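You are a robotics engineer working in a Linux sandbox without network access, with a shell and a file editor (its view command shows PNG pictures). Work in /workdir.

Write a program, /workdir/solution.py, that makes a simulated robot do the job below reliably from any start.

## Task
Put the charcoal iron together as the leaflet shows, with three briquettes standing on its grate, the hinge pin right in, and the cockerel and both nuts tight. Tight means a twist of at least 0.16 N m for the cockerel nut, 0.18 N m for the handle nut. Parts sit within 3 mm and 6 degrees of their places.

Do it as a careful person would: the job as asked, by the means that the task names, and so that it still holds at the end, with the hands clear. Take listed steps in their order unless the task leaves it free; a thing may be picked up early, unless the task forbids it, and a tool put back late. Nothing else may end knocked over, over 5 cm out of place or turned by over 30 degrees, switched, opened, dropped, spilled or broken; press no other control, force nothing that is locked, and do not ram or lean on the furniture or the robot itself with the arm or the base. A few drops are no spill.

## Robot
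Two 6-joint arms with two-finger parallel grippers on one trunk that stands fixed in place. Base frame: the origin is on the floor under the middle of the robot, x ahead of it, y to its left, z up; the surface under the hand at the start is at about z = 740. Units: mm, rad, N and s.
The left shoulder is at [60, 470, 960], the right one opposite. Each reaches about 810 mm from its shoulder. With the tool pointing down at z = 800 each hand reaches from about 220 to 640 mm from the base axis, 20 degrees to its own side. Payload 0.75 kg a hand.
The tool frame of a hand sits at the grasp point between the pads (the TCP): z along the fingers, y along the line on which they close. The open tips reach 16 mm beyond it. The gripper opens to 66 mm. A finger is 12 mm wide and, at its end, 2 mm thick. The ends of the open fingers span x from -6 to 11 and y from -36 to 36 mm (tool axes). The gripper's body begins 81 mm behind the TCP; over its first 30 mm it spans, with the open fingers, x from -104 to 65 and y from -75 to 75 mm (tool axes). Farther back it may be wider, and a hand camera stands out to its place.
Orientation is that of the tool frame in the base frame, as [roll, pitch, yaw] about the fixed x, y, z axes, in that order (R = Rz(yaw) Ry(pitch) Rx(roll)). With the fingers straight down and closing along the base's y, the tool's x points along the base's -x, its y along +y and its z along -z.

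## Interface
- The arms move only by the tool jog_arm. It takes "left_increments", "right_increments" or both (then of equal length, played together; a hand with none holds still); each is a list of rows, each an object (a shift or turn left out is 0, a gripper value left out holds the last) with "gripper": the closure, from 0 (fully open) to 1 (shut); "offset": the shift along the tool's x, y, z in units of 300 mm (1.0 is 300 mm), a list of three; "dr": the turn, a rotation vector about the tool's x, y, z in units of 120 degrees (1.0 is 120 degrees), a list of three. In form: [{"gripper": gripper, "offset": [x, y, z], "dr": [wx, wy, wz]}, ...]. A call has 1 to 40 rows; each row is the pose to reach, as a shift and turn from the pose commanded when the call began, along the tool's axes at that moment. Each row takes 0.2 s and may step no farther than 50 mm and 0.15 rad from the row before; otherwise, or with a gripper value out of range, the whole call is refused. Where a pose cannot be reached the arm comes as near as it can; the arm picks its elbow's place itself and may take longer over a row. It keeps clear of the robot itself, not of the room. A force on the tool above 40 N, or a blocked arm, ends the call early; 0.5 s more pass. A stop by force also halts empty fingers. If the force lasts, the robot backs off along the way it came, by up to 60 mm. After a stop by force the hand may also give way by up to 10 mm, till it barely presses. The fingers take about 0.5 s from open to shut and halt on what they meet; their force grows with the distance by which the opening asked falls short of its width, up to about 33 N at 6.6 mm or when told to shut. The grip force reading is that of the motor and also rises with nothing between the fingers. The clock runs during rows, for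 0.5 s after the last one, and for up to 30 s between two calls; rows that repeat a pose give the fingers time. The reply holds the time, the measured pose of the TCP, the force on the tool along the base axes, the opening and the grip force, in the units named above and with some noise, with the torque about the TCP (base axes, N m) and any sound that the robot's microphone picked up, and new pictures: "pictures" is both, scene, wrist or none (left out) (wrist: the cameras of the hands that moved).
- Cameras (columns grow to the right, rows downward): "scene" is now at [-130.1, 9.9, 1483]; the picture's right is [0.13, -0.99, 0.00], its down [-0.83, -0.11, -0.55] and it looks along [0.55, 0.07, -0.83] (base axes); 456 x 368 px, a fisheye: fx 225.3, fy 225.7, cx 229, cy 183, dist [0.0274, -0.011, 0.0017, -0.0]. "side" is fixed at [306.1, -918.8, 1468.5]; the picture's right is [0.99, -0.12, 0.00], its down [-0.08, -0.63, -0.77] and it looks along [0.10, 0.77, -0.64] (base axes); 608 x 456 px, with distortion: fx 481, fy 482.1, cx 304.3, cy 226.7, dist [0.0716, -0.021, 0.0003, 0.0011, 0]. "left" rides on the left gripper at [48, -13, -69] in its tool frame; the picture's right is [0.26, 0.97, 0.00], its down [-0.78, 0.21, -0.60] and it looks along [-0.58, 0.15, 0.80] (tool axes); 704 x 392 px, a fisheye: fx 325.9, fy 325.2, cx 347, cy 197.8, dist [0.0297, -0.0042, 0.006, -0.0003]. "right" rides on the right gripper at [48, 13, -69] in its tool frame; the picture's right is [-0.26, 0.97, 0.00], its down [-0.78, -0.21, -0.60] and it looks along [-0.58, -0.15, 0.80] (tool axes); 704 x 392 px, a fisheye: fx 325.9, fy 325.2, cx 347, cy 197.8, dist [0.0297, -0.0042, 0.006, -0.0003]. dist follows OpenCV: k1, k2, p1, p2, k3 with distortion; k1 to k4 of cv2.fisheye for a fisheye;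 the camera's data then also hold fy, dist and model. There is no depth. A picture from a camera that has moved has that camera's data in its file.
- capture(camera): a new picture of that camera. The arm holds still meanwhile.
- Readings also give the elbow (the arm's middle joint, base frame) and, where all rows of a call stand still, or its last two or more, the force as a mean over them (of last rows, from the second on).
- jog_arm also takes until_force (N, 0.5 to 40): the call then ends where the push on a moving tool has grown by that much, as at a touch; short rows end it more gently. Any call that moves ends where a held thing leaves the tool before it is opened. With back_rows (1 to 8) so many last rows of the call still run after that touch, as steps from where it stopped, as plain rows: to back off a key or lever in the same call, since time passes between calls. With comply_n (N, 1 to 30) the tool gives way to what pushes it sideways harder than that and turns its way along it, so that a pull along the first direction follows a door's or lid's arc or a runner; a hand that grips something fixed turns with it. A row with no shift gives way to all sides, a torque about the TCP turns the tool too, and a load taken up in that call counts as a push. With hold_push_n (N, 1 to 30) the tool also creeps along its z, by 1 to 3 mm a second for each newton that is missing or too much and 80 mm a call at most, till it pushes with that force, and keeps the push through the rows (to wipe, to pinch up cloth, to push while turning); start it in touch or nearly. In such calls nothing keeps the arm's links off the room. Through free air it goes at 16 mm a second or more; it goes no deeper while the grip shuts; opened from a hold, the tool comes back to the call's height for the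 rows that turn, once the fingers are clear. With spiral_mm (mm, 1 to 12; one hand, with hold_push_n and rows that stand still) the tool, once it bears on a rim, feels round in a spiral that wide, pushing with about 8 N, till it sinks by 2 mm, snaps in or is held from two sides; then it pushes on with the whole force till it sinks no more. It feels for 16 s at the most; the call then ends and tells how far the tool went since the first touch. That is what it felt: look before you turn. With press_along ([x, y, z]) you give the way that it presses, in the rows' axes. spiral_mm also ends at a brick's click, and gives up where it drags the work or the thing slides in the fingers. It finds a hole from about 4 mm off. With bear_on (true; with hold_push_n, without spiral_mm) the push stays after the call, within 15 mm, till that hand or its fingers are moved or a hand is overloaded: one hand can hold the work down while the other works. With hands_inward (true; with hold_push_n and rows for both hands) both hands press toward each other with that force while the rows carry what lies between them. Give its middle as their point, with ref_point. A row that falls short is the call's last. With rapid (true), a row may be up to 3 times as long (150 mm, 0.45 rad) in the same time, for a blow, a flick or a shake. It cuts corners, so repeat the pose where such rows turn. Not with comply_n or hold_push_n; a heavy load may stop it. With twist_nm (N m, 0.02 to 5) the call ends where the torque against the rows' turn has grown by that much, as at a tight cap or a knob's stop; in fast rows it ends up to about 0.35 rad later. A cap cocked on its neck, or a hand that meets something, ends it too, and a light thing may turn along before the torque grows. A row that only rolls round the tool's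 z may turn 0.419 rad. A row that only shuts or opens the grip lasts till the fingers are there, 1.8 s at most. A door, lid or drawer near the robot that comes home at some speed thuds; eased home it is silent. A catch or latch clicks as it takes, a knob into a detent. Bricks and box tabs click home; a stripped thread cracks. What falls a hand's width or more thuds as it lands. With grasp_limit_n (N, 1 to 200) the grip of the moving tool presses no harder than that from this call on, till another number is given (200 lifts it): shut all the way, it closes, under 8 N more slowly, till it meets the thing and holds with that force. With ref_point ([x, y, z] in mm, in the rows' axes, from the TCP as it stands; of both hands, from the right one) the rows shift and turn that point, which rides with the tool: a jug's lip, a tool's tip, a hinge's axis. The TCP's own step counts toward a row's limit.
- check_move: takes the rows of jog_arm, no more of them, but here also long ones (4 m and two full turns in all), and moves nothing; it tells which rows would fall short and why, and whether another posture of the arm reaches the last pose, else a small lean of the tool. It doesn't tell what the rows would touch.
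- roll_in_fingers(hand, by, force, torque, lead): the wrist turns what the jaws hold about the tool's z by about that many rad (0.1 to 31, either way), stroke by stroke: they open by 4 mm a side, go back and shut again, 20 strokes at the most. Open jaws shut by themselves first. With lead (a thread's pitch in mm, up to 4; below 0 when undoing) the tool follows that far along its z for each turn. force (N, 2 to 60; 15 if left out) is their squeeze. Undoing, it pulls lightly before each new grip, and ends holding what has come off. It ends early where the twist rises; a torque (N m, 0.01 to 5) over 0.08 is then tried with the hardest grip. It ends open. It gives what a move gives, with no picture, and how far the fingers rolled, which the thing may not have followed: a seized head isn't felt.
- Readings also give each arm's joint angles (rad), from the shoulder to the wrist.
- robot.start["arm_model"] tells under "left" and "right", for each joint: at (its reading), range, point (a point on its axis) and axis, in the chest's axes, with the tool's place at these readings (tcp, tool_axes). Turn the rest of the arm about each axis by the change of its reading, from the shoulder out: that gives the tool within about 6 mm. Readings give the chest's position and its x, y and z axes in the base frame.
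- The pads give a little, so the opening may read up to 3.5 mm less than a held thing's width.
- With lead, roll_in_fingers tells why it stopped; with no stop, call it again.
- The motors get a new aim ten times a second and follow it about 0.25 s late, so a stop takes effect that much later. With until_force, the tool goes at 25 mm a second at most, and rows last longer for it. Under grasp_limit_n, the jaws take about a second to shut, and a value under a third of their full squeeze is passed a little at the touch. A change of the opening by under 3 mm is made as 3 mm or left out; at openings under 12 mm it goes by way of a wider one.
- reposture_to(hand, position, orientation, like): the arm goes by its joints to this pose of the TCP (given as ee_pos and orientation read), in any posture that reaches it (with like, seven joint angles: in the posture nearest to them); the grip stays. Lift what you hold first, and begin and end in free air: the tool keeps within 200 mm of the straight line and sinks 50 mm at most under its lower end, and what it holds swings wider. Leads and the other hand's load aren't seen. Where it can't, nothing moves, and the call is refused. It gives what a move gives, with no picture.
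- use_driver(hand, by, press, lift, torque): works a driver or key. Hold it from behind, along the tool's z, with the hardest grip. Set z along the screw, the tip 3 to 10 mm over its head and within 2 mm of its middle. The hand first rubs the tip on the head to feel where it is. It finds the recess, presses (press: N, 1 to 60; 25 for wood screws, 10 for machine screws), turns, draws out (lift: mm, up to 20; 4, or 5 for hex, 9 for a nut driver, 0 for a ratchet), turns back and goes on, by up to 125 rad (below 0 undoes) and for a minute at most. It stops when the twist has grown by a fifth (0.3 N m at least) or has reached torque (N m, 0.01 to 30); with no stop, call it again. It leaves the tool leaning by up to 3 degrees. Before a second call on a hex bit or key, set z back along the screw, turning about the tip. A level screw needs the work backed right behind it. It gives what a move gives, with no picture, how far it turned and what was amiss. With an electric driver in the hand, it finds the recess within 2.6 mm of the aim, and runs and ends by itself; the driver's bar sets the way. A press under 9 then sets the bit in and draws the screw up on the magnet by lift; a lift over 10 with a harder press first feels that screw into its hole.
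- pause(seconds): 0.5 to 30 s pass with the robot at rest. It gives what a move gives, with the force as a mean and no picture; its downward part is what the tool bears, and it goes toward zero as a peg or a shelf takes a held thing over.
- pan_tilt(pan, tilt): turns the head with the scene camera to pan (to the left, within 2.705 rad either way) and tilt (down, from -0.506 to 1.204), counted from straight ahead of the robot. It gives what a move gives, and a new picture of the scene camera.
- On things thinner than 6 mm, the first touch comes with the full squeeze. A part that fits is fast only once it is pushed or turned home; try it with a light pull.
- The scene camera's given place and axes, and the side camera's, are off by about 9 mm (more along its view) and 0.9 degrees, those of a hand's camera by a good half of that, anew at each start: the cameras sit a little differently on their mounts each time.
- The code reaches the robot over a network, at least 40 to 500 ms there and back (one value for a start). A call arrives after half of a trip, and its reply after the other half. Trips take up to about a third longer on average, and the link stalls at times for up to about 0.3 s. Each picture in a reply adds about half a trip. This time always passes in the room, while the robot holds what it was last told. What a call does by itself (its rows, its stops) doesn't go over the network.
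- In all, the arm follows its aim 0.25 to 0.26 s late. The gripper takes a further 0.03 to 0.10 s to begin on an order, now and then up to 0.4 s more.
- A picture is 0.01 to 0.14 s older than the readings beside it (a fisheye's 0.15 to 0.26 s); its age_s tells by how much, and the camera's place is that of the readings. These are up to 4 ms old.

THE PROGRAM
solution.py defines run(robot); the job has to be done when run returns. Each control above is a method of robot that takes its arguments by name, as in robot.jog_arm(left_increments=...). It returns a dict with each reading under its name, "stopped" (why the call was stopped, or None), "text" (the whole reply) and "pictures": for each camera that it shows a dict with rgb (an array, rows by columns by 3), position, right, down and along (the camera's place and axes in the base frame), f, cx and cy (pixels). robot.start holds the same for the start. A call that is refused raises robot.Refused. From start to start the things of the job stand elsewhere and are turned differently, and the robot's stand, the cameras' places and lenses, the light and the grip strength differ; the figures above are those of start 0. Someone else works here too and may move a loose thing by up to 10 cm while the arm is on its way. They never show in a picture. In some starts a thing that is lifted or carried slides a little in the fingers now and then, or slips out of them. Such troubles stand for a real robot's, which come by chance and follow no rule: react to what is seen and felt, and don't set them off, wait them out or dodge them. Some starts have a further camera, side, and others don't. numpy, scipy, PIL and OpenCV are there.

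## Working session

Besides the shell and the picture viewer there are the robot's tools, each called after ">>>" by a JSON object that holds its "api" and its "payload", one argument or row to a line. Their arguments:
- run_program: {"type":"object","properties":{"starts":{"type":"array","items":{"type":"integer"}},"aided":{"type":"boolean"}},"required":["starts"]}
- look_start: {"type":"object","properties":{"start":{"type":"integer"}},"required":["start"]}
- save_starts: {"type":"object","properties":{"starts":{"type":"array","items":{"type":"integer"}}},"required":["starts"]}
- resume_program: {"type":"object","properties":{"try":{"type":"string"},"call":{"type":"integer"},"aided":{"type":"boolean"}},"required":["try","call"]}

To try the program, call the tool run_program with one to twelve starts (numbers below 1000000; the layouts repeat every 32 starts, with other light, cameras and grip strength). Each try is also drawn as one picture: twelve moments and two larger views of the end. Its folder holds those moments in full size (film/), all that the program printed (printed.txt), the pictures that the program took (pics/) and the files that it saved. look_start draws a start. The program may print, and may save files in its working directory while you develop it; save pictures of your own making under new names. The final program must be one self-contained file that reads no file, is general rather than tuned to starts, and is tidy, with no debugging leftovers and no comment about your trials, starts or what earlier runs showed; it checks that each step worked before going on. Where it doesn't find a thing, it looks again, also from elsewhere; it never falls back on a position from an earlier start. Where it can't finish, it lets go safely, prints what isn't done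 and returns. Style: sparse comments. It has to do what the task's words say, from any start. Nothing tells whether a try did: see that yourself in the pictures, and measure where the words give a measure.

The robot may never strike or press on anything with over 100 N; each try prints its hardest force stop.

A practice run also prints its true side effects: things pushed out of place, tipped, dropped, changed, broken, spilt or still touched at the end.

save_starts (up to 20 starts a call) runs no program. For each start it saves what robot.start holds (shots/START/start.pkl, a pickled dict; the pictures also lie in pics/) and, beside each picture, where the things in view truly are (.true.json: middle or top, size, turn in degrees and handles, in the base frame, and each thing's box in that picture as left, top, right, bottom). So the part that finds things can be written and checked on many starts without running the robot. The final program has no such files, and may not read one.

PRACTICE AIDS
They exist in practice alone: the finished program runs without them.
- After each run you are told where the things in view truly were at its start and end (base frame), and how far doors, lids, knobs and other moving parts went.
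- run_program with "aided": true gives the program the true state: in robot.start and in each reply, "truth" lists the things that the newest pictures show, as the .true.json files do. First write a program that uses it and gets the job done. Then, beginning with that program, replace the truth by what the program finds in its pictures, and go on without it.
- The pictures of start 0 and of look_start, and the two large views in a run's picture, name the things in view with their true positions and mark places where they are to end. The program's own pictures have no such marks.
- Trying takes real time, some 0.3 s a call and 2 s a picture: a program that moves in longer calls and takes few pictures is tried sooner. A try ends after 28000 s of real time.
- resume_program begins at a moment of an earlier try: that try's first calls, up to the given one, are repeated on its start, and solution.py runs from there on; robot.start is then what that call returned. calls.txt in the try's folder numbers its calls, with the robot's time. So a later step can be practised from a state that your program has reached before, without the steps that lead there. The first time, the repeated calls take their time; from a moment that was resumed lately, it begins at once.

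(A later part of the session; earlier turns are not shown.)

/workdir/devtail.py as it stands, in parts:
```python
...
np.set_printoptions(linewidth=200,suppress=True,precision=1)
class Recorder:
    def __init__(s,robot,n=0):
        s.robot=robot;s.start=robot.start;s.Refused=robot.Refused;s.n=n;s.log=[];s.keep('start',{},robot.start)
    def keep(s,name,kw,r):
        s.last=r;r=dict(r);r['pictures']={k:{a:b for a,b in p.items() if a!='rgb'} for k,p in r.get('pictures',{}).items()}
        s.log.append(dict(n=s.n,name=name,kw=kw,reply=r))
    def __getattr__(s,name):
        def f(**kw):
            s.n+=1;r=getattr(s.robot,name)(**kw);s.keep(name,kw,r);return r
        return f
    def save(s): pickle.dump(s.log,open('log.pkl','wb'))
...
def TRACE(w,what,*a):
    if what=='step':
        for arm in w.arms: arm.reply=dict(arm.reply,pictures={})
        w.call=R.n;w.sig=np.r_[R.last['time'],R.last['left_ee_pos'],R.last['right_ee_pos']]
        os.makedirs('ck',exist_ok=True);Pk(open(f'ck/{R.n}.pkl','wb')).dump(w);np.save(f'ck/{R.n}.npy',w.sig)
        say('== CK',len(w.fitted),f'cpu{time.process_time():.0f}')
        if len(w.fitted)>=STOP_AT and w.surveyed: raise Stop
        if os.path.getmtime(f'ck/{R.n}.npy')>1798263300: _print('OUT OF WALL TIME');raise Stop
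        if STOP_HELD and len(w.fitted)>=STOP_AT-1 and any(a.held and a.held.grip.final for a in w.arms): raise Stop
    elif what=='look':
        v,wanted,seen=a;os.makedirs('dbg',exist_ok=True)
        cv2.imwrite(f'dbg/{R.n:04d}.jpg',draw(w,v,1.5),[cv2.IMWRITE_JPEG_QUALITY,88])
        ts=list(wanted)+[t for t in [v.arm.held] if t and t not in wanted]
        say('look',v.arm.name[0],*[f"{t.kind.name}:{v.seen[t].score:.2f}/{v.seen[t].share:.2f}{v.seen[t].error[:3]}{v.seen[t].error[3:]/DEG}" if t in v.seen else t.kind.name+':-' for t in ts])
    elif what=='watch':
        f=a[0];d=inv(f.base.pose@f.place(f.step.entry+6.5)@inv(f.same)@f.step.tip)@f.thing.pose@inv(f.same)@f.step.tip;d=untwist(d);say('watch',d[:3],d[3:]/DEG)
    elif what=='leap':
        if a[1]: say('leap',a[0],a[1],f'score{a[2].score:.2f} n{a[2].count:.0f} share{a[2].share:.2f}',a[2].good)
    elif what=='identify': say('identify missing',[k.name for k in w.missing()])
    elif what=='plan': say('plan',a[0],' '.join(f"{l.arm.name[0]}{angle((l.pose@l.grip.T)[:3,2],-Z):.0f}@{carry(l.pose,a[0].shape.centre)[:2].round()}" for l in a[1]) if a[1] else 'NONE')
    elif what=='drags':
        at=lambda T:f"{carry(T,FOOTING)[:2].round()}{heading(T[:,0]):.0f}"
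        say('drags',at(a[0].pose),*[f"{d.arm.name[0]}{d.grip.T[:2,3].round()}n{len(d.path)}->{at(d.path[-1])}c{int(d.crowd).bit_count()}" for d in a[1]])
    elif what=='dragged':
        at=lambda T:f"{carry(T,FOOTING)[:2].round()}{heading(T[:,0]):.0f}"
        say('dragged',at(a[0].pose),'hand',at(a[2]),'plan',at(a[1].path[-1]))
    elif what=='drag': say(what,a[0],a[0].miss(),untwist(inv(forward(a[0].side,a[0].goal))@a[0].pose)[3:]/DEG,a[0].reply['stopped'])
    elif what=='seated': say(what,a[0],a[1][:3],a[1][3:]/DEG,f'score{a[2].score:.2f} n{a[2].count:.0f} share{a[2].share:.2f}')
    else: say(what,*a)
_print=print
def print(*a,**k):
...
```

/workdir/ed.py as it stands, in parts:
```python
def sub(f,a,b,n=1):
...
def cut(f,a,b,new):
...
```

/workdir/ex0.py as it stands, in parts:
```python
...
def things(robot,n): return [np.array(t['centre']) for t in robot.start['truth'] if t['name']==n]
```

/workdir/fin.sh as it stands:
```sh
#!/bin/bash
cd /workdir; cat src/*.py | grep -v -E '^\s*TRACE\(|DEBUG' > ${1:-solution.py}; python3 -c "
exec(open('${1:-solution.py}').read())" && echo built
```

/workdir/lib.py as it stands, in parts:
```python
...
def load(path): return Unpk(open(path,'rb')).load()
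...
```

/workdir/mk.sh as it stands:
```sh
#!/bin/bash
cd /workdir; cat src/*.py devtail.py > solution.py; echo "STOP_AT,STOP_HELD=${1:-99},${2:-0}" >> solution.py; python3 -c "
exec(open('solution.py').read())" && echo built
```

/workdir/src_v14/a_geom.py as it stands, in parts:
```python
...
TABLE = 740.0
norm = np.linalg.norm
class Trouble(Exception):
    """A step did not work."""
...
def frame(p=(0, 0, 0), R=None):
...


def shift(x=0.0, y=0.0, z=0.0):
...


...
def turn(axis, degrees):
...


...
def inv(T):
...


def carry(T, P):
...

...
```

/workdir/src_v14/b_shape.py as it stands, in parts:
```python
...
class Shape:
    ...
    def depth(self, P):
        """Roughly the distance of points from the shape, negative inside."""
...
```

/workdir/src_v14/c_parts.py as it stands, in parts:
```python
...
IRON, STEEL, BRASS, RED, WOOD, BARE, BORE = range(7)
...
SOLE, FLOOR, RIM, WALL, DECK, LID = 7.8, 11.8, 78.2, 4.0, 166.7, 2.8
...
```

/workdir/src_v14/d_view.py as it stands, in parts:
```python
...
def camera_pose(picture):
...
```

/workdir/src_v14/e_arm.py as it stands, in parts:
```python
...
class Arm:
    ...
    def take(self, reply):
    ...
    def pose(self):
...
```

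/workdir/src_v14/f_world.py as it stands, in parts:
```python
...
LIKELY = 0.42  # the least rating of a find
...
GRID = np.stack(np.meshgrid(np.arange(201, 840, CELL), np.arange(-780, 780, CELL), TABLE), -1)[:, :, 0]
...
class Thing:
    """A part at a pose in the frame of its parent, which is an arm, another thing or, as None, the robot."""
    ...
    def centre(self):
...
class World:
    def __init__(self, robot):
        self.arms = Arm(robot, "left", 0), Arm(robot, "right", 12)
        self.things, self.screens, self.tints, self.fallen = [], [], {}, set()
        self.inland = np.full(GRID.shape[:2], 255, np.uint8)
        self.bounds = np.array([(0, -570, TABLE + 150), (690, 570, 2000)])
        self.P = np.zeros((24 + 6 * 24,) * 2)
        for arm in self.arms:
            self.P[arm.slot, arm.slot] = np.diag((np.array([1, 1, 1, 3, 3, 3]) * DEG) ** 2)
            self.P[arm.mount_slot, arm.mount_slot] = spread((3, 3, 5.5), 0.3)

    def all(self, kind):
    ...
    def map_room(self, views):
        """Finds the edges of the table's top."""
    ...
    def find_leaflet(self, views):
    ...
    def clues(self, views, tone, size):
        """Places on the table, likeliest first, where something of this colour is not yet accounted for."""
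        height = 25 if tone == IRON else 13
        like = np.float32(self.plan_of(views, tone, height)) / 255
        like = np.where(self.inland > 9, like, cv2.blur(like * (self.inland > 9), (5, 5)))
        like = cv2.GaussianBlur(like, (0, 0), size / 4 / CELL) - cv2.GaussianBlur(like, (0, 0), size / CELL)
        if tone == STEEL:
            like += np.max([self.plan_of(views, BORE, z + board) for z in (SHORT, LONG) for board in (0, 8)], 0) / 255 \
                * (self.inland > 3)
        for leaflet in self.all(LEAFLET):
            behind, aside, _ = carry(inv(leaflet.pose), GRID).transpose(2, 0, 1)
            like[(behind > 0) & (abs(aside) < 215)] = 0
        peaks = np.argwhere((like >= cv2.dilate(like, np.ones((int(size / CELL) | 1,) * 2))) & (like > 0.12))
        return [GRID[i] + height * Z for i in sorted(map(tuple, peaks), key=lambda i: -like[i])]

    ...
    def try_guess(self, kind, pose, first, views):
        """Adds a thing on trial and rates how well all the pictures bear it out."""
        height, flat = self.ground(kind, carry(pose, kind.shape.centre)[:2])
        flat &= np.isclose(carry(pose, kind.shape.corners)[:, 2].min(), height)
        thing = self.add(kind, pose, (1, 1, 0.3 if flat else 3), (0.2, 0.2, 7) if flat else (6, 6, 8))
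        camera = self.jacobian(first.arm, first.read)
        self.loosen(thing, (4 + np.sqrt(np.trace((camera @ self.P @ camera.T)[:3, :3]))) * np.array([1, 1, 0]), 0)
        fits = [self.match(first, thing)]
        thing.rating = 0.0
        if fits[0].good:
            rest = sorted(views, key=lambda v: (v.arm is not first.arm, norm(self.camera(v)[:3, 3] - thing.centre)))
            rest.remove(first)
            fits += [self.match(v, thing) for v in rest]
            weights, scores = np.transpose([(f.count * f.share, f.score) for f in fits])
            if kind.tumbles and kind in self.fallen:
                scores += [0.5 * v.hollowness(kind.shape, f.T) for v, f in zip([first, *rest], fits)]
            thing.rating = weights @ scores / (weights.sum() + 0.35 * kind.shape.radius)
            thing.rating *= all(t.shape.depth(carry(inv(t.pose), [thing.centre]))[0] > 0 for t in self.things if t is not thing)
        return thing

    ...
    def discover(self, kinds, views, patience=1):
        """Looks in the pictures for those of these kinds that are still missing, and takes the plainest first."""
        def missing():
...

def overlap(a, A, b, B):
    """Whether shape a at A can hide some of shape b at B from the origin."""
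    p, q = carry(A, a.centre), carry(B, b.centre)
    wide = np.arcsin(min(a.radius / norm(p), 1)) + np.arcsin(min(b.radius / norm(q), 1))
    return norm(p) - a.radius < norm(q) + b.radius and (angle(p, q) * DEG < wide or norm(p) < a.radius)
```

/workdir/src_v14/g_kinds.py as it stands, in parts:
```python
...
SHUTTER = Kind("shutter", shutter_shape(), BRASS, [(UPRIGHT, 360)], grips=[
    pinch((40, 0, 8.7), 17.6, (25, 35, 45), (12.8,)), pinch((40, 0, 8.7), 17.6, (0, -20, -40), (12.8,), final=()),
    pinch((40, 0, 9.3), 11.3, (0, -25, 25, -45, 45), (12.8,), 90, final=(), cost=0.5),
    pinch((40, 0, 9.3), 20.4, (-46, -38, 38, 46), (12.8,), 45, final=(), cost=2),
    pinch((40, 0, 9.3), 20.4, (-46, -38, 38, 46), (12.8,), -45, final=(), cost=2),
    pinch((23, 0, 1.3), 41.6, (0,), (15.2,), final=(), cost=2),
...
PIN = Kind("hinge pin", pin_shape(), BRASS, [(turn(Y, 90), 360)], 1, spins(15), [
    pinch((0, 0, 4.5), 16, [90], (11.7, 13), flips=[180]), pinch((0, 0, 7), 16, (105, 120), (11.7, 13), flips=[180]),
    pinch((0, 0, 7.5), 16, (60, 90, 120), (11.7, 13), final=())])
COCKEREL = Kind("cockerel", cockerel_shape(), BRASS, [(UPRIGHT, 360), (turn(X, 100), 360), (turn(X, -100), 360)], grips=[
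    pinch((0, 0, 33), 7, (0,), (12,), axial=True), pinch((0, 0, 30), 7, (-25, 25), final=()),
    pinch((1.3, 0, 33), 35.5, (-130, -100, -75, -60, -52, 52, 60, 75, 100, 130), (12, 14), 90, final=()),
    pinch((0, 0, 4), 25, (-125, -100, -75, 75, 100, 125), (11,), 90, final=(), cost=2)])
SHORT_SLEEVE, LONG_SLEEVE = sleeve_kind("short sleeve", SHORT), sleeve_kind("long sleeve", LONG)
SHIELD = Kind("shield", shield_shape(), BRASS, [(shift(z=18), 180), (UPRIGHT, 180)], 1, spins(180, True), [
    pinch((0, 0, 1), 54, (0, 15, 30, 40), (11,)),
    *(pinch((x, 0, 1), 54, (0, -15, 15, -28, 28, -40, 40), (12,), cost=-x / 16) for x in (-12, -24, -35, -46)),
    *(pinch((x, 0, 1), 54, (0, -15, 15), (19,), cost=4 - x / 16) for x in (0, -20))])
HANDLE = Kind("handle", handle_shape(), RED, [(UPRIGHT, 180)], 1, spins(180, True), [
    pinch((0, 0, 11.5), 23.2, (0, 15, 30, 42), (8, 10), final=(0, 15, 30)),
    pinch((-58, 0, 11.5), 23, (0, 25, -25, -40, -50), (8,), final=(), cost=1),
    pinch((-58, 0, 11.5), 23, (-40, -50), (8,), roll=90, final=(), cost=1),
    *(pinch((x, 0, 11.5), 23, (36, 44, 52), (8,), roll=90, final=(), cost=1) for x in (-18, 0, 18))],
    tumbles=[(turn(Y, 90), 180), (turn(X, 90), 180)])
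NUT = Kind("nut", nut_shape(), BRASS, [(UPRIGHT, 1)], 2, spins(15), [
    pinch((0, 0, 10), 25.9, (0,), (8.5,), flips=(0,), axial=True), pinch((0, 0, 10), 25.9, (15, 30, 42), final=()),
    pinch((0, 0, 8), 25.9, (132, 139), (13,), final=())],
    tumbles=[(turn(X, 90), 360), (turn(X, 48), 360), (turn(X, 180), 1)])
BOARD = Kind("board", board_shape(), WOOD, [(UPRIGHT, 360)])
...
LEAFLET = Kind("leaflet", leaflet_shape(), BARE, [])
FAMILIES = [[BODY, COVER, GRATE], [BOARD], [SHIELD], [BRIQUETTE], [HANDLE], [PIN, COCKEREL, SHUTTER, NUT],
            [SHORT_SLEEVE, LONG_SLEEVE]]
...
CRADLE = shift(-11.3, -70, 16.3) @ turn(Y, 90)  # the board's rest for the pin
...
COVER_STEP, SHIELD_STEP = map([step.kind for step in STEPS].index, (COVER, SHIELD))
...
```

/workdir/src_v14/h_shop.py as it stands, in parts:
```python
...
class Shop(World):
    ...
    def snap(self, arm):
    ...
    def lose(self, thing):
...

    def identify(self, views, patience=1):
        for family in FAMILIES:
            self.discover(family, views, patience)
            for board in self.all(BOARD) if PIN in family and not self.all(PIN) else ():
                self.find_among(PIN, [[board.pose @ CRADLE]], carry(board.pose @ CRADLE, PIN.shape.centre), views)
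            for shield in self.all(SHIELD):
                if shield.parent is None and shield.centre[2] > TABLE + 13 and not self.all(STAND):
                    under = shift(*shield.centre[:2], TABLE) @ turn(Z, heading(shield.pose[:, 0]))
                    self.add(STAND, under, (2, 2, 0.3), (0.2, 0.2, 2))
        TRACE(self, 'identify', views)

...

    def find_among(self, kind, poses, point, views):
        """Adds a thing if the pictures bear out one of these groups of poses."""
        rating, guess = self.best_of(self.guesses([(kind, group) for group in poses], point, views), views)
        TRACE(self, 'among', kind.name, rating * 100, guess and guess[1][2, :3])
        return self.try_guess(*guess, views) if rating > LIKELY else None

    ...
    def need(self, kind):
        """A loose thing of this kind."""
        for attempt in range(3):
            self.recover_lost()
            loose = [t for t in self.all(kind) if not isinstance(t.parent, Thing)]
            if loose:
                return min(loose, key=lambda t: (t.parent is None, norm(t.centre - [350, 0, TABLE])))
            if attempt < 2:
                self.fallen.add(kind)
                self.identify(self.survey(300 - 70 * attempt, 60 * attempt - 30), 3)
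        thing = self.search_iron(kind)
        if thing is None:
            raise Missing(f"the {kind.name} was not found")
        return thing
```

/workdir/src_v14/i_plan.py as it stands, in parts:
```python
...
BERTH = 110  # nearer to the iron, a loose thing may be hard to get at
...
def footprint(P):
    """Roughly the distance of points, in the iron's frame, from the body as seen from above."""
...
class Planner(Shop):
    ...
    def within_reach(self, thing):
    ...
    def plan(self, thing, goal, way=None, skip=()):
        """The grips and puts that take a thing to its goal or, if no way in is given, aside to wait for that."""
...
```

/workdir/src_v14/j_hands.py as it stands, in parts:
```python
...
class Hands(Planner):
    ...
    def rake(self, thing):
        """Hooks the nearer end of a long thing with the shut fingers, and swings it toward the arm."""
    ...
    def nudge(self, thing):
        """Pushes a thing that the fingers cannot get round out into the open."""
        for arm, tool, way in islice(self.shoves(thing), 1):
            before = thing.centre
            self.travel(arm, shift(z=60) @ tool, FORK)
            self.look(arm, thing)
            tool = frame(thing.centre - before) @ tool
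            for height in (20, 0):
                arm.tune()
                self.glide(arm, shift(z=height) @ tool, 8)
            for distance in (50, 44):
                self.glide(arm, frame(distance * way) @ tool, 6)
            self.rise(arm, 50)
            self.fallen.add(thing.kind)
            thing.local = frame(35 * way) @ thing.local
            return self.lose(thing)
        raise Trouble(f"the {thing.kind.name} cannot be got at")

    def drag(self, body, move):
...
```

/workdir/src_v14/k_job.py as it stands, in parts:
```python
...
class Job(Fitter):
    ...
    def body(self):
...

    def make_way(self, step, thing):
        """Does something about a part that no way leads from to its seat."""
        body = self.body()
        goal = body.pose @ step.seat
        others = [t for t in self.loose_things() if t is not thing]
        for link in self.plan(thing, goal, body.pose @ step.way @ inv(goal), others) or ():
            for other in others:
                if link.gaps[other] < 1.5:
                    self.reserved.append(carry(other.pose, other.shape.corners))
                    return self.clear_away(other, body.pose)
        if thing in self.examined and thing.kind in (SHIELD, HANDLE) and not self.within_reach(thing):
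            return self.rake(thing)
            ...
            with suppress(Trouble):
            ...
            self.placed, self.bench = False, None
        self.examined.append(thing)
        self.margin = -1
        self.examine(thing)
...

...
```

View /workdir/v/a.png

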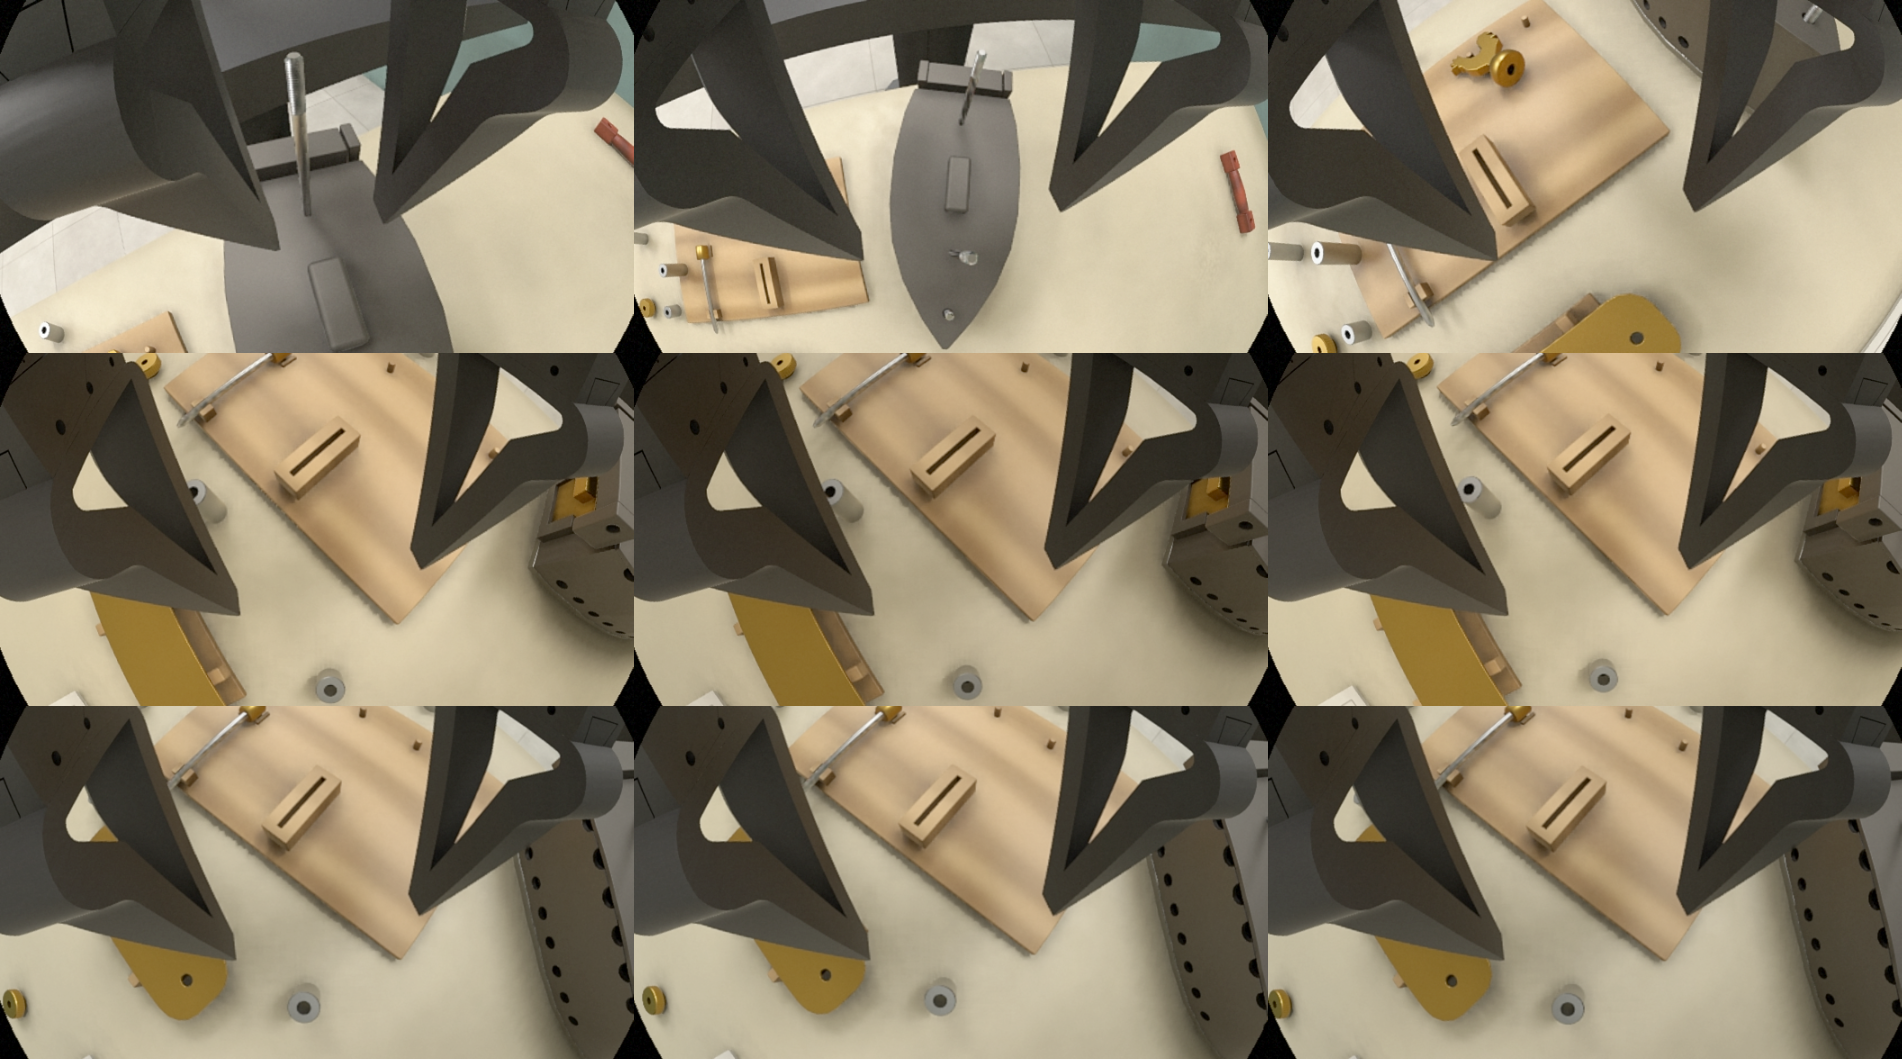

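>>> {"api": "save_starts", "payload": {
  "starts": [321,324,327,329]
}}

```text
shots/321: start.pkl, pics/000_scene.true.json, pics/000_right.true.json, pics/000_left.true.json, pics/000_side.true.json
shots/324: start.pkl, pics/000_scene.true.json, pics/000_right.true.json, pics/000_left.true.json, pics/000_side.true.json
shots/327: start.pkl, pics/000_scene.true.json, pics/000_right.true.json, pics/000_left.true.json, pics/000_side.true.json
shots/329: start.pkl, pics/000_scene.true.json, pics/000_right.true.json, pics/000_left.true.json, pics/000_side.true.json
```

```bash
cd /workdir; cat > rp.py <<'E'
exec(open('/workdir/lib.py').read())
def files(s): return sorted([f for f in glob.glob(f'runs/042_start{s}/pics/*.png') if 'left' in f or 'right' in f],key=lambda f:int(os.path.basename(f).split('_')[0]))
def mk(s):
    st=pickle.load(open(f'shots/{s}/start.pkl','rb'));w=Job(SimpleNamespace(start=st,Refused=KeyError));w.m0=[a.mount.copy() for a in w.arms];w.st=st;return w
def feed(w,f,gap=66):
    k='right' if 'right' in f else 'left';a=w.arms[k=='right'];p=json.load(open(f[:-3]+'json'));p['rgb']=cv2.imread(f)[...,::-1].copy()
    T=camera_pose(p)@inv(w.m0[k=='right']);r=dict(w.st,pictures={k:p});r[k+'_ee_pos']=T[:3,3];r[k+'_orientation']=Rotation.from_matrix(T[:3,:3]).as_euler('xyz');r[k+'_finger_gap']=gap
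    a.take(r);return w.snap(a)
if __name__=='__main__':
  for s in sys.argv[1:]:
    w=mk(s);fs=[f for f in files(s) if not os.path.basename(f).startswith('000')];print([os.path.basename(f)[:5] for f in fs[:17]])
    V=[feed(w,f) for f in fs[:14]]
    for family in FAMILIES[:2]: w.discover(family,V)
    w.map_room(V);w.find_leaflet(V)
    for fam in FAMILIES:
        DEBUG=PIN in fam;w.discover(fam,V)
    print(s,[(t.kind.name,t.centre.round(),round(getattr(t,'rating',0),2)) for t in w.things if t.kind in(PIN,BOARD,COCKEREL,NUT,SHUTTER)],[k.name for k in w.missing()],flush=True)
    b=w.all(BOARD)[0];print(carry(b.pose@CRADLE,PIN.shape.centre))
    for t in w.all(PIN): w.things.remove(t)
    t=w.find_among(PIN,[[b.pose@CRADLE]],carry(b.pose@CRADLE,PIN.shape.centre),V);print('cradle',t and (t.centre,t.rating))
E
export OMP_NUM_THREADS=1; (python3 rp.py 327 > d0.txt 2>&1 & python3 rp.py 329 > d1.txt 2>&1; wait); cut -c1-420 d0.txt d1.txt
```

```text
['005_l', '008_l', '009_l', '011_l', '012_l', '014_l', '015_l', '022_r', '025_r', '026_r', '028_r', '031_r', '032_r', '033_r', '041_l', '043_l', '044_l']
    [ 384. -369.  753.] hinge pin 0.55
    [ 606. -390.  753.] nut 0.75
    [ 465. -459.  753.] nut 0.75
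    [ 279. -405.  753.] cockerel 0.59
    [ 270. -435.  753.] cockerel 0.59
    [ 282. -423.  753.] cockerel 0.59
    [ 294. -435.  753.] cockerel 0.59
    [ 630. -477.  753.] shutter 0.72
    [ 420. -282.  753.] hinge pin 0.56
    [ 450. -282.  753.] hinge pin 0.56
    [ 282. -423.  753.] cockerel 0.59
    [ 420. -282.  753.] hinge pin 0.56
327 [('board', array([ 388., -300.,  752.]), np.float64(0.69)), ('nut', array([ 608., -388.,  747.]), np.float64(0.75)), ('nut', array([ 465., -463.,  747.]), np.float64(0.75)), ('shutter', array([ 647., -488.,  746.]), np.float64(0.72)), ('cockerel', array([ 280., -424.,  749.]), np.float64(0.59)), ('hinge pin', array([ 470., -241.,  744.]), np.float64(0.56))] []
[ 428.78 -370.01  756.31]
cradle (array([ 428.67, -369.86,  757.85]), np.float64(0.556207851658218))
['005_l', '008_l', '009_l', '011_l', '012_l', '014_l', '015_l', '022_r', '026_r', '027_r', '029_r', '030_r', '032_r', '033_r', '041_l', '043_l', '044_l']
    [ 408. -357.  753.] hinge pin 0.54
    [ 303. -474.  753.] nut 0.72
    [ 729. -330.  753.] nut 0.8
    [ 390. -531.  753.] cockerel 0.64
    [ 582. -144.  753.] shutter 0.75
    [ 408. -357.  753.] hinge pin 0.54
329 [('board', array([ 402., -285.,  752.]), np.float64(0.61)), ('nut', array([ 301., -475.,  747.]), np.float64(0.72)), ('nut', array([ 735., -331.,  747.]), np.float64(0.8)), ('cockerel', array([ 370., -532.,  749.]), np.float64(0.64)), ('shutter', array([ 597., -152.,  746.]), np.float64(0.75)), ('hinge pin', array([ 452., -350.,  755.]), np.float64(0.54))] []
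[ 451.16 -349.61  756.48]
cradle (array([ 451.92, -350.55,  754.51]), np.float64(0.538022546633882))
```

```bash
cd /workdir; python3 - <<'E'
import glob,cv2,numpy as np,os,json
def gam(im,g=.7): return (255*(im/255.)**g).astype(np.uint8)
def F(s): return sorted([f for f in glob.glob(f'runs/042_start{s}/pics/*.png') if 'left' in f or 'right' in f],key=lambda f:int(os.path.basename(f).split('_')[0]))
def aim(f,z):
    p=json.load(open(f[:-3]+'json'));c=np.array(p['position']);a=np.array(p['along'])-.08*np.array(p['down']);return (c+a*(z-c[2])/a[2]).round()[:2].astype(int).tolist(),int(c[2])
fs=F(321);print([(os.path.basename(f)[:5],aim(f,750)) for f in fs[-4:]])
# list the pictures once two short sleeves were handled
print(' '.join(f"{os.path.basename(f)[:5]}{aim(f,830)}".replace(' ','') for f in fs[-135:-60]))
g=F(325)
im=lambda f:cv2.putText(cv2.resize(gam(cv2.imread(f))[::-1,::-1],None,fx=.9,fy=.9),os.path.basename(f),(5,20),0,.7,(255,255,255),2)
cv2.imwrite('v/a.png',np.vstack([np.hstack([im(f) for f in fs[-3:]]),np.hstack([im(f) for f in (g[-8],g[-3],g[-1])])]))
E
```

```text
[('1051_', ([451, -16], 923)), ('1060_', ([479, -85], 971)), ('1061_', ([373, -102], 1051)), ('1062_', ([541, -252], 922))]
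710_r([383,-103],936) 711_r([382,-92],922) 720_r([412,-126],968) 721_r([392,-57],1050) 722_r([421,-158],1016) 723_r([407,-105],938) 724_r([406,-92],919) 734_r([340,-50],970) 735_r([324,20],1051) 736_r([344,-81],1016) 737_r([334,-28],938) 738_r([333,-16],921) 747_r([464,-101],969) 748_r([433,-39],1049) 749_r([479,-131],1015) 750_r([458,-79],935) 751_r([454,-70],921) 760_r([403,-127],969) 761_r([362,-59],1049) 762_r([557,-240],923) 765_r([411,-152],1015) 766_r([392,-102],936) 767_r([388,-92],921) 776_r([453,-105],968) 777_r([404,-57],1050) 778_r([474,-131],1016) 779_r([444,-86],939) 780_r([436,-77],921) 789_r([457,-129],968) 790_r([404,-85],1050) 791_r([542,-233],919) 792_r([474,-157],1015) 793_r([443,-117],937) 794_r([437,-107],921) 803_r([412,-70],968) 804_r([357,-24],1048) 806_r([542,-233],922) 807_r([422,-100],1014) 808_r([402,-53],940) 809_r([392,-42],920) 818_r([478,-123],971) 819_r([427,-77],1050) 820_r([496,-148],1014) 821_r([467,-102],940) 822_r([459,-95],922) 831_r([421,-137],968) 832_r([370,-85],1048) 833_r([443,-162],1016) 834_r([408,-119],936) 835_r([400,-108],919) 844_r([394,-102],968) 845_r([345,-50],1047) 847_r([412,-129],1015) 848_r([380,-84],937) 849_r([375,-77],922) 858_r([404,-62],968) 859_r([356,-13],1049) 860_r([423,-87],1015) 861_r([395,-44],940) 862_r([387,-32],921) 871_r([399,-48],969) 872_r([352,5],1048) 873_r([417,-74],1016) 874_r([389,-22],936) 875_r([385,-16],927) 884_r([382,-135],968) 885_r([337,-83],1049) 886_r([551,-233],920) 887_r([401,-161],1012) 889_r([373,-115],938) 890_r([367,-105],923) 899_r([459,-86],968) 900_r([406,-43],1048) 901_r([478,-114],1015) 902_r([447,-71],938)
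```

View /workdir/v/a.png

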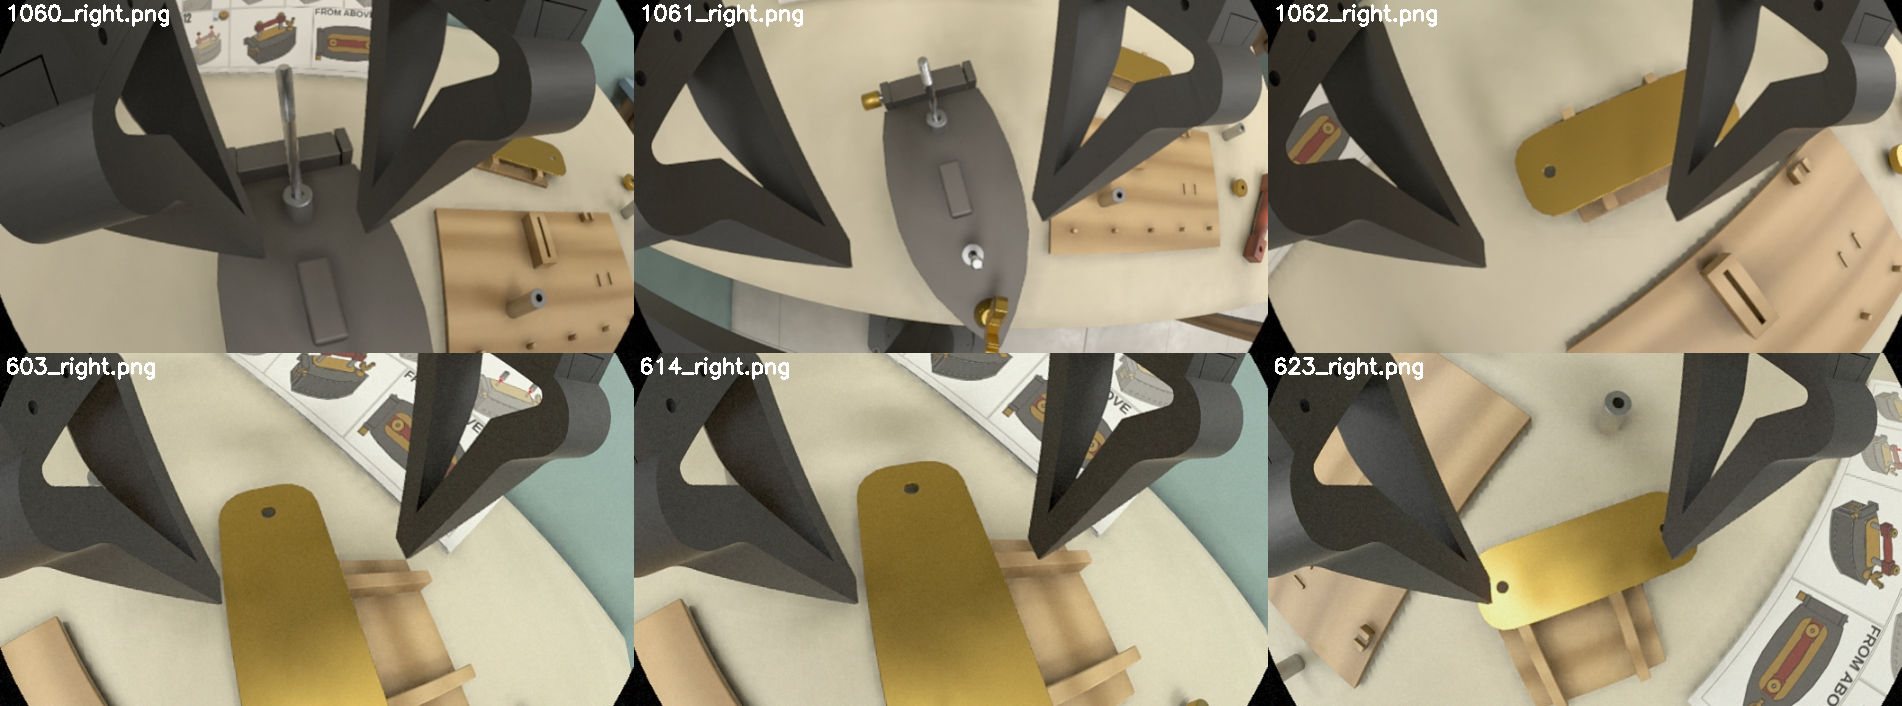

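```bash
cd /workdir; python3 - <<'E'
from ed import *
sub('f','''        for leaflet in self.all(LEAFLET):
            behind, aside, _ = carry(inv(leaflet.pose), GRID).transpose(2, 0, 1)
            like[(behind > 0) & (abs(aside) < 215)] = 0
''','')
sub('f','''            thing.rating *= all(t.shape.depth(carry(inv(t.pose), [thing.centre]))[0] > 0 for t in self.things if t is not thing)
''','''            thing.rating *= not any(mimics(t, thing) for t in self.things if t is not thing)
            thing.rating *= all(norm(place - thing.centre) > 12 for other, place in self.mirages if other is kind)
''')
sub('f','''def overlap(a, A, b, B):''','''def mimics(known, find):
    """Whether a find is rather some of a known thing: its inside, a hole, the leaflet's print or the board's edge."""
    back = inv(known.pose)
    x, y, _ = carry(back, find.centre)
    if known.kind is LEAFLET and x > 0 and abs(y) < 215:
        return True
    if known.kind is BOARD and find.kind is PIN:
        shank = carry(back @ find.pose, np.outer([40, 90], Z))
        if (abs((abs(shank[:, :2]) - [80, 125]).max(1)) < 7).all():
            return True
    holed = known.kind in (SHIELD, HANDLE) and find.kind.tone == STEEL
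    return known.shape.depth(carry(back, find.centre + np.outer(range(24 if holed else 1), Z))).min() <= 0


def overlap(a, A, b, B):''')
sub('f','self.things, self.screens, self.tints, self.fallen = [], [], {}, set()','self.things, self.screens, self.mirages, self.tints, self.fallen = [], [], [], {}, set()')
sub('h','''    def identify(self, views, patience=1):
        for family in FAMILIES:
            self.discover(family, views, patience)
            for board in self.all(BOARD) if PIN in family and not self.all(PIN) else ():
                self.find_among(PIN, [[board.pose @ CRADLE]], carry(board.pose @ CRADLE, PIN.shape.centre), views)
''','''    def search_cradle(self, views, needed):
        for board in () if self.all(PIN) else self.all(BOARD):
            self.find_among(PIN, [[board.pose @ CRADLE]], carry(board.pose @ CRADLE, PIN.shape.centre), views, needed)

    def identify(self, views, patience=1):
        for family in FAMILIES:
            if PIN in family:
                self.search_cradle(views, 0.5)
            self.discover(family, views, patience)
            if PIN in family:
                self.search_cradle(views, LIKELY)
''')
sub('h','def find_among(self, kind, poses, point, views):','def find_among(self, kind, poses, point, views, needed=LIKELY):')
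sub('h','if rating > LIKELY else None','if rating > needed else None')
cut('k','''        if thing in self.examined and thing.kind in (SHIELD, HANDLE)''','''        self.examined.append(thing)''','''        if thing in self.examined:
            if thing.kind in (SHIELD, HANDLE) and not self.within_reach(thing):
                return self.rake(thing)
            free = self.plan(thing, goal) is not None
            beside = footprint(carry(inv(body.pose), thing.centre)) < BERTH
            if step.number <= SHIELD_STEP and (free or (beside and self.examined.count(thing) < 3)):
                self.awkward.append(body.pose)
                self.placed, self.bench = False, None
            elif not free:
                return self.dislodge(thing)
''')
sub('k','''    def make_way(self, step, thing):''','''    def dislodge(self, thing):
        """Pushes a thing that cannot be gripped. What stays where it is was a false find, so the search goes on."""
        self.mirages.append((thing.kind, thing.centre))
        self.awkward, self.placed, self.bench = [], self.placed and not self.awkward, None
        self.nudge(thing)
        self.lose(thing)

    def make_way(self, step, thing):''')
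sub('j','''            return self.lose(thing)
        raise Trouble(f"the {thing.kind.name} cannot be got at")
''','')
sub('j','"""Pushes a thing that the fingers cannot get round out into the open."""','"""Pushes a thing that the fingers cannot get round out into the open, if there is a way."""')
s=open('devtail.py').read()
s=s.replace("        if os.path.getmtime(f'ck/{R.n}.npy')>1798263300: _print('OUT OF WALL TIME');raise Stop\n","")
s=s.replace("            s.n+=1;r=getattr","            open('now','w').write('x')\n            if os.path.getmtime('now')>WALL_END: _print('OUT OF WALL TIME');raise Stop\n            s.n+=1;r=getattr")
import calendar
s=s.replace("class Recorder:",f"WALL_END={calendar.timegm((2026,12,26,7,46,0))}\nclass Recorder:")
open('devtail.py','w').write(s)
E
grep WALL_END devtail.py | head -1; grep -n -A3 "def depth" src/b_shape.py; grep -n "self.bench" src/k_job.py | head -20
cat > t47.py <<'E'
exec(open('rp.py').read().split("if __name__")[0])
s=sys.argv[1];w=mk(s);fs=[f for f in files(s) if not os.path.basename(f).startswith('000')]
V=[feed(w,f) for f in fs[:14]]
for family in FAMILIES[:2]: w.discover(family,V)
w.map_room(V);w.find_leaflet(V);w.identify(V)
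print(s,[(t.kind.name,t.centre.round().tolist(),round(float(getattr(t,'rating',0)),2)) for t in w.things if t.kind in(PIN,SHORT_SLEEVE,LONG_SLEEVE)],[k.name for k in w.missing()])
b=w.all(BOARD)[0];sh=w.all(SHIELD)[0]
p=Thing(PIN,shift(470,-241,745)@turn(Z,90)@turn(Y,90)@frame(-PIN.shape.centre),None);print('edge',mimics(b,p),'cradle',mimics(b,w.all(PIN)[0]))
print('hole',mimics(sh,Thing(SHORT_SLEEVE,shift(*carry(sh.pose,[55,0,0])[:2],TABLE),None)))
E
export OMP_NUM_THREADS=1; (python3 t47.py 327 > d0.txt 2>&1 & python3 t47.py 324 > d1.txt 2>&1; wait); cut -c1-420 d0.txt d1.txt; ./mk.sh 99 0
```

```text
WALL_END=1798271160
91:    def depth(self, P):
92-        """Roughly the distance of points from the shape, negative inside."""
93-        d = np.float32(P) @ self.planes[:, :3].T + self.planes[:, 3]
94-        return np.maximum.reduceat(d, self.first, axis=1).min(1)
356:        self.surveyed, self.placed, self.bench, self.hauls, self.defied = False, False, None, 0, Counter()
390:        if self.bench is None:
391:            self.bench = self.bench_costs(STEPS[max(len(self.fitted), COVER_STEP + 1):])
393:                later = np.minimum(self.bench, 2 + minimum_filter(self.bench, (7, 19, 1), mode="nearest"))
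394:                self.bench = later + self.bench_costs(STEPS[len(self.fitted):COVER_STEP + 1])
397:        self.bench += risk ** 2 * spoilt([body.pose], 18, 12)
398:        moves = self.plan_drags(body.pose, self.bench + spoilt(self.awkward), 0.8 + max(self.hauls - 4, 0))
432:        self.awkward, self.placed, self.bench = [], self.placed and not self.awkward, None
453:                self.placed, self.bench = False, None
503:                    self.placed, self.bench = False, None
327 [('hinge pin', [429.0, -370.0, 758.0], 0.56), ('short sleeve', [267.0, -23.0, 750.0], 0.69), ('short sleeve', [269.0, -260.0, 750.0], 0.67), ('long sleeve', [264.0, -148.0, 759.0], 0.75), ('long sleeve', [500.0, -306.0, 759.0], 0.81)] []
edge True cradle False
hole True
324 [('hinge pin', [431.0, -368.0, 755.0], 0.55), ('short sleeve', [429.0, -37.0, 750.0], 0.74), ('short sleeve', [454.0, -445.0, 750.0], 0.76), ('long sleeve', [353.0, -497.0, 759.0], 0.67), ('long sleeve', [403.0, -411.0, 768.0], 0.59)] []
edge True cradle False
hole True
built
```

```bash
cd /workdir; python3 - <<'E'
from ed import *
sub('k','''        if thing in self.examined:
            if thing.kind in (SHIELD, HANDLE)''','''        looks = self.examined.count(thing)
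        if looks:
            if thing.kind in (SHIELD, HANDLE)''')
sub('k','(beside and self.examined.count(thing) < 3)','(beside and looks < 3)')
sub('k','''            elif not free:
''','''            elif not free and looks > 1:
''')
sub('h','''        if thing is None:
            raise Missing''','''        if thing is None:
            self.mirages = []
            raise Missing''')
E
sed -n '/def dislodge/,/def advance/p' src/k_job.py; cp -r src src_v15; ./fin.sh v/final15.py; ./mk.sh 99 0
```

```text
    def dislodge(self, thing):
        """Pushes a thing that cannot be gripped. What stays where it is was a false find, so the search goes on."""
        self.mirages.append((thing.kind, thing.centre))
        self.awkward, self.placed, self.bench = [], self.placed and not self.awkward, None
        self.nudge(thing)
        self.lose(thing)

    def make_way(self, step, thing):
        """Does something about a part that no way leads from to its seat."""
        body = self.body()
        goal = body.pose @ step.seat
        others = [t for t in self.loose_things() if t is not thing]
        for link in self.plan(thing, goal, body.pose @ step.way @ inv(goal), others) or ():
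            for other in others:
                if link.gaps[other] < 1.5:
                    self.reserved.append(carry(other.pose, other.shape.corners))
                    return self.clear_away(other, body.pose)
        looks = self.examined.count(thing)
        if looks:
            if thing.kind in (SHIELD, HANDLE) and not self.within_reach(thing):
                return self.rake(thing)
            free = self.plan(thing, goal) is not None
            beside = footprint(carry(inv(body.pose), thing.centre)) < BERTH
            if step.number <= SHIELD_STEP and (free or (beside and looks < 3)):
                self.awkward.append(body.pose)
                self.placed, self.bench = False, None
            elif not free and looks > 1:
                return self.dislodge(thing)
        self.examined.append(thing)
        self.margin = -1
        self.examine(thing)
        raise Trouble(f"no way was found to bring the {step.kind.name} to its seat")

    def advance(self, step):
built
built
```

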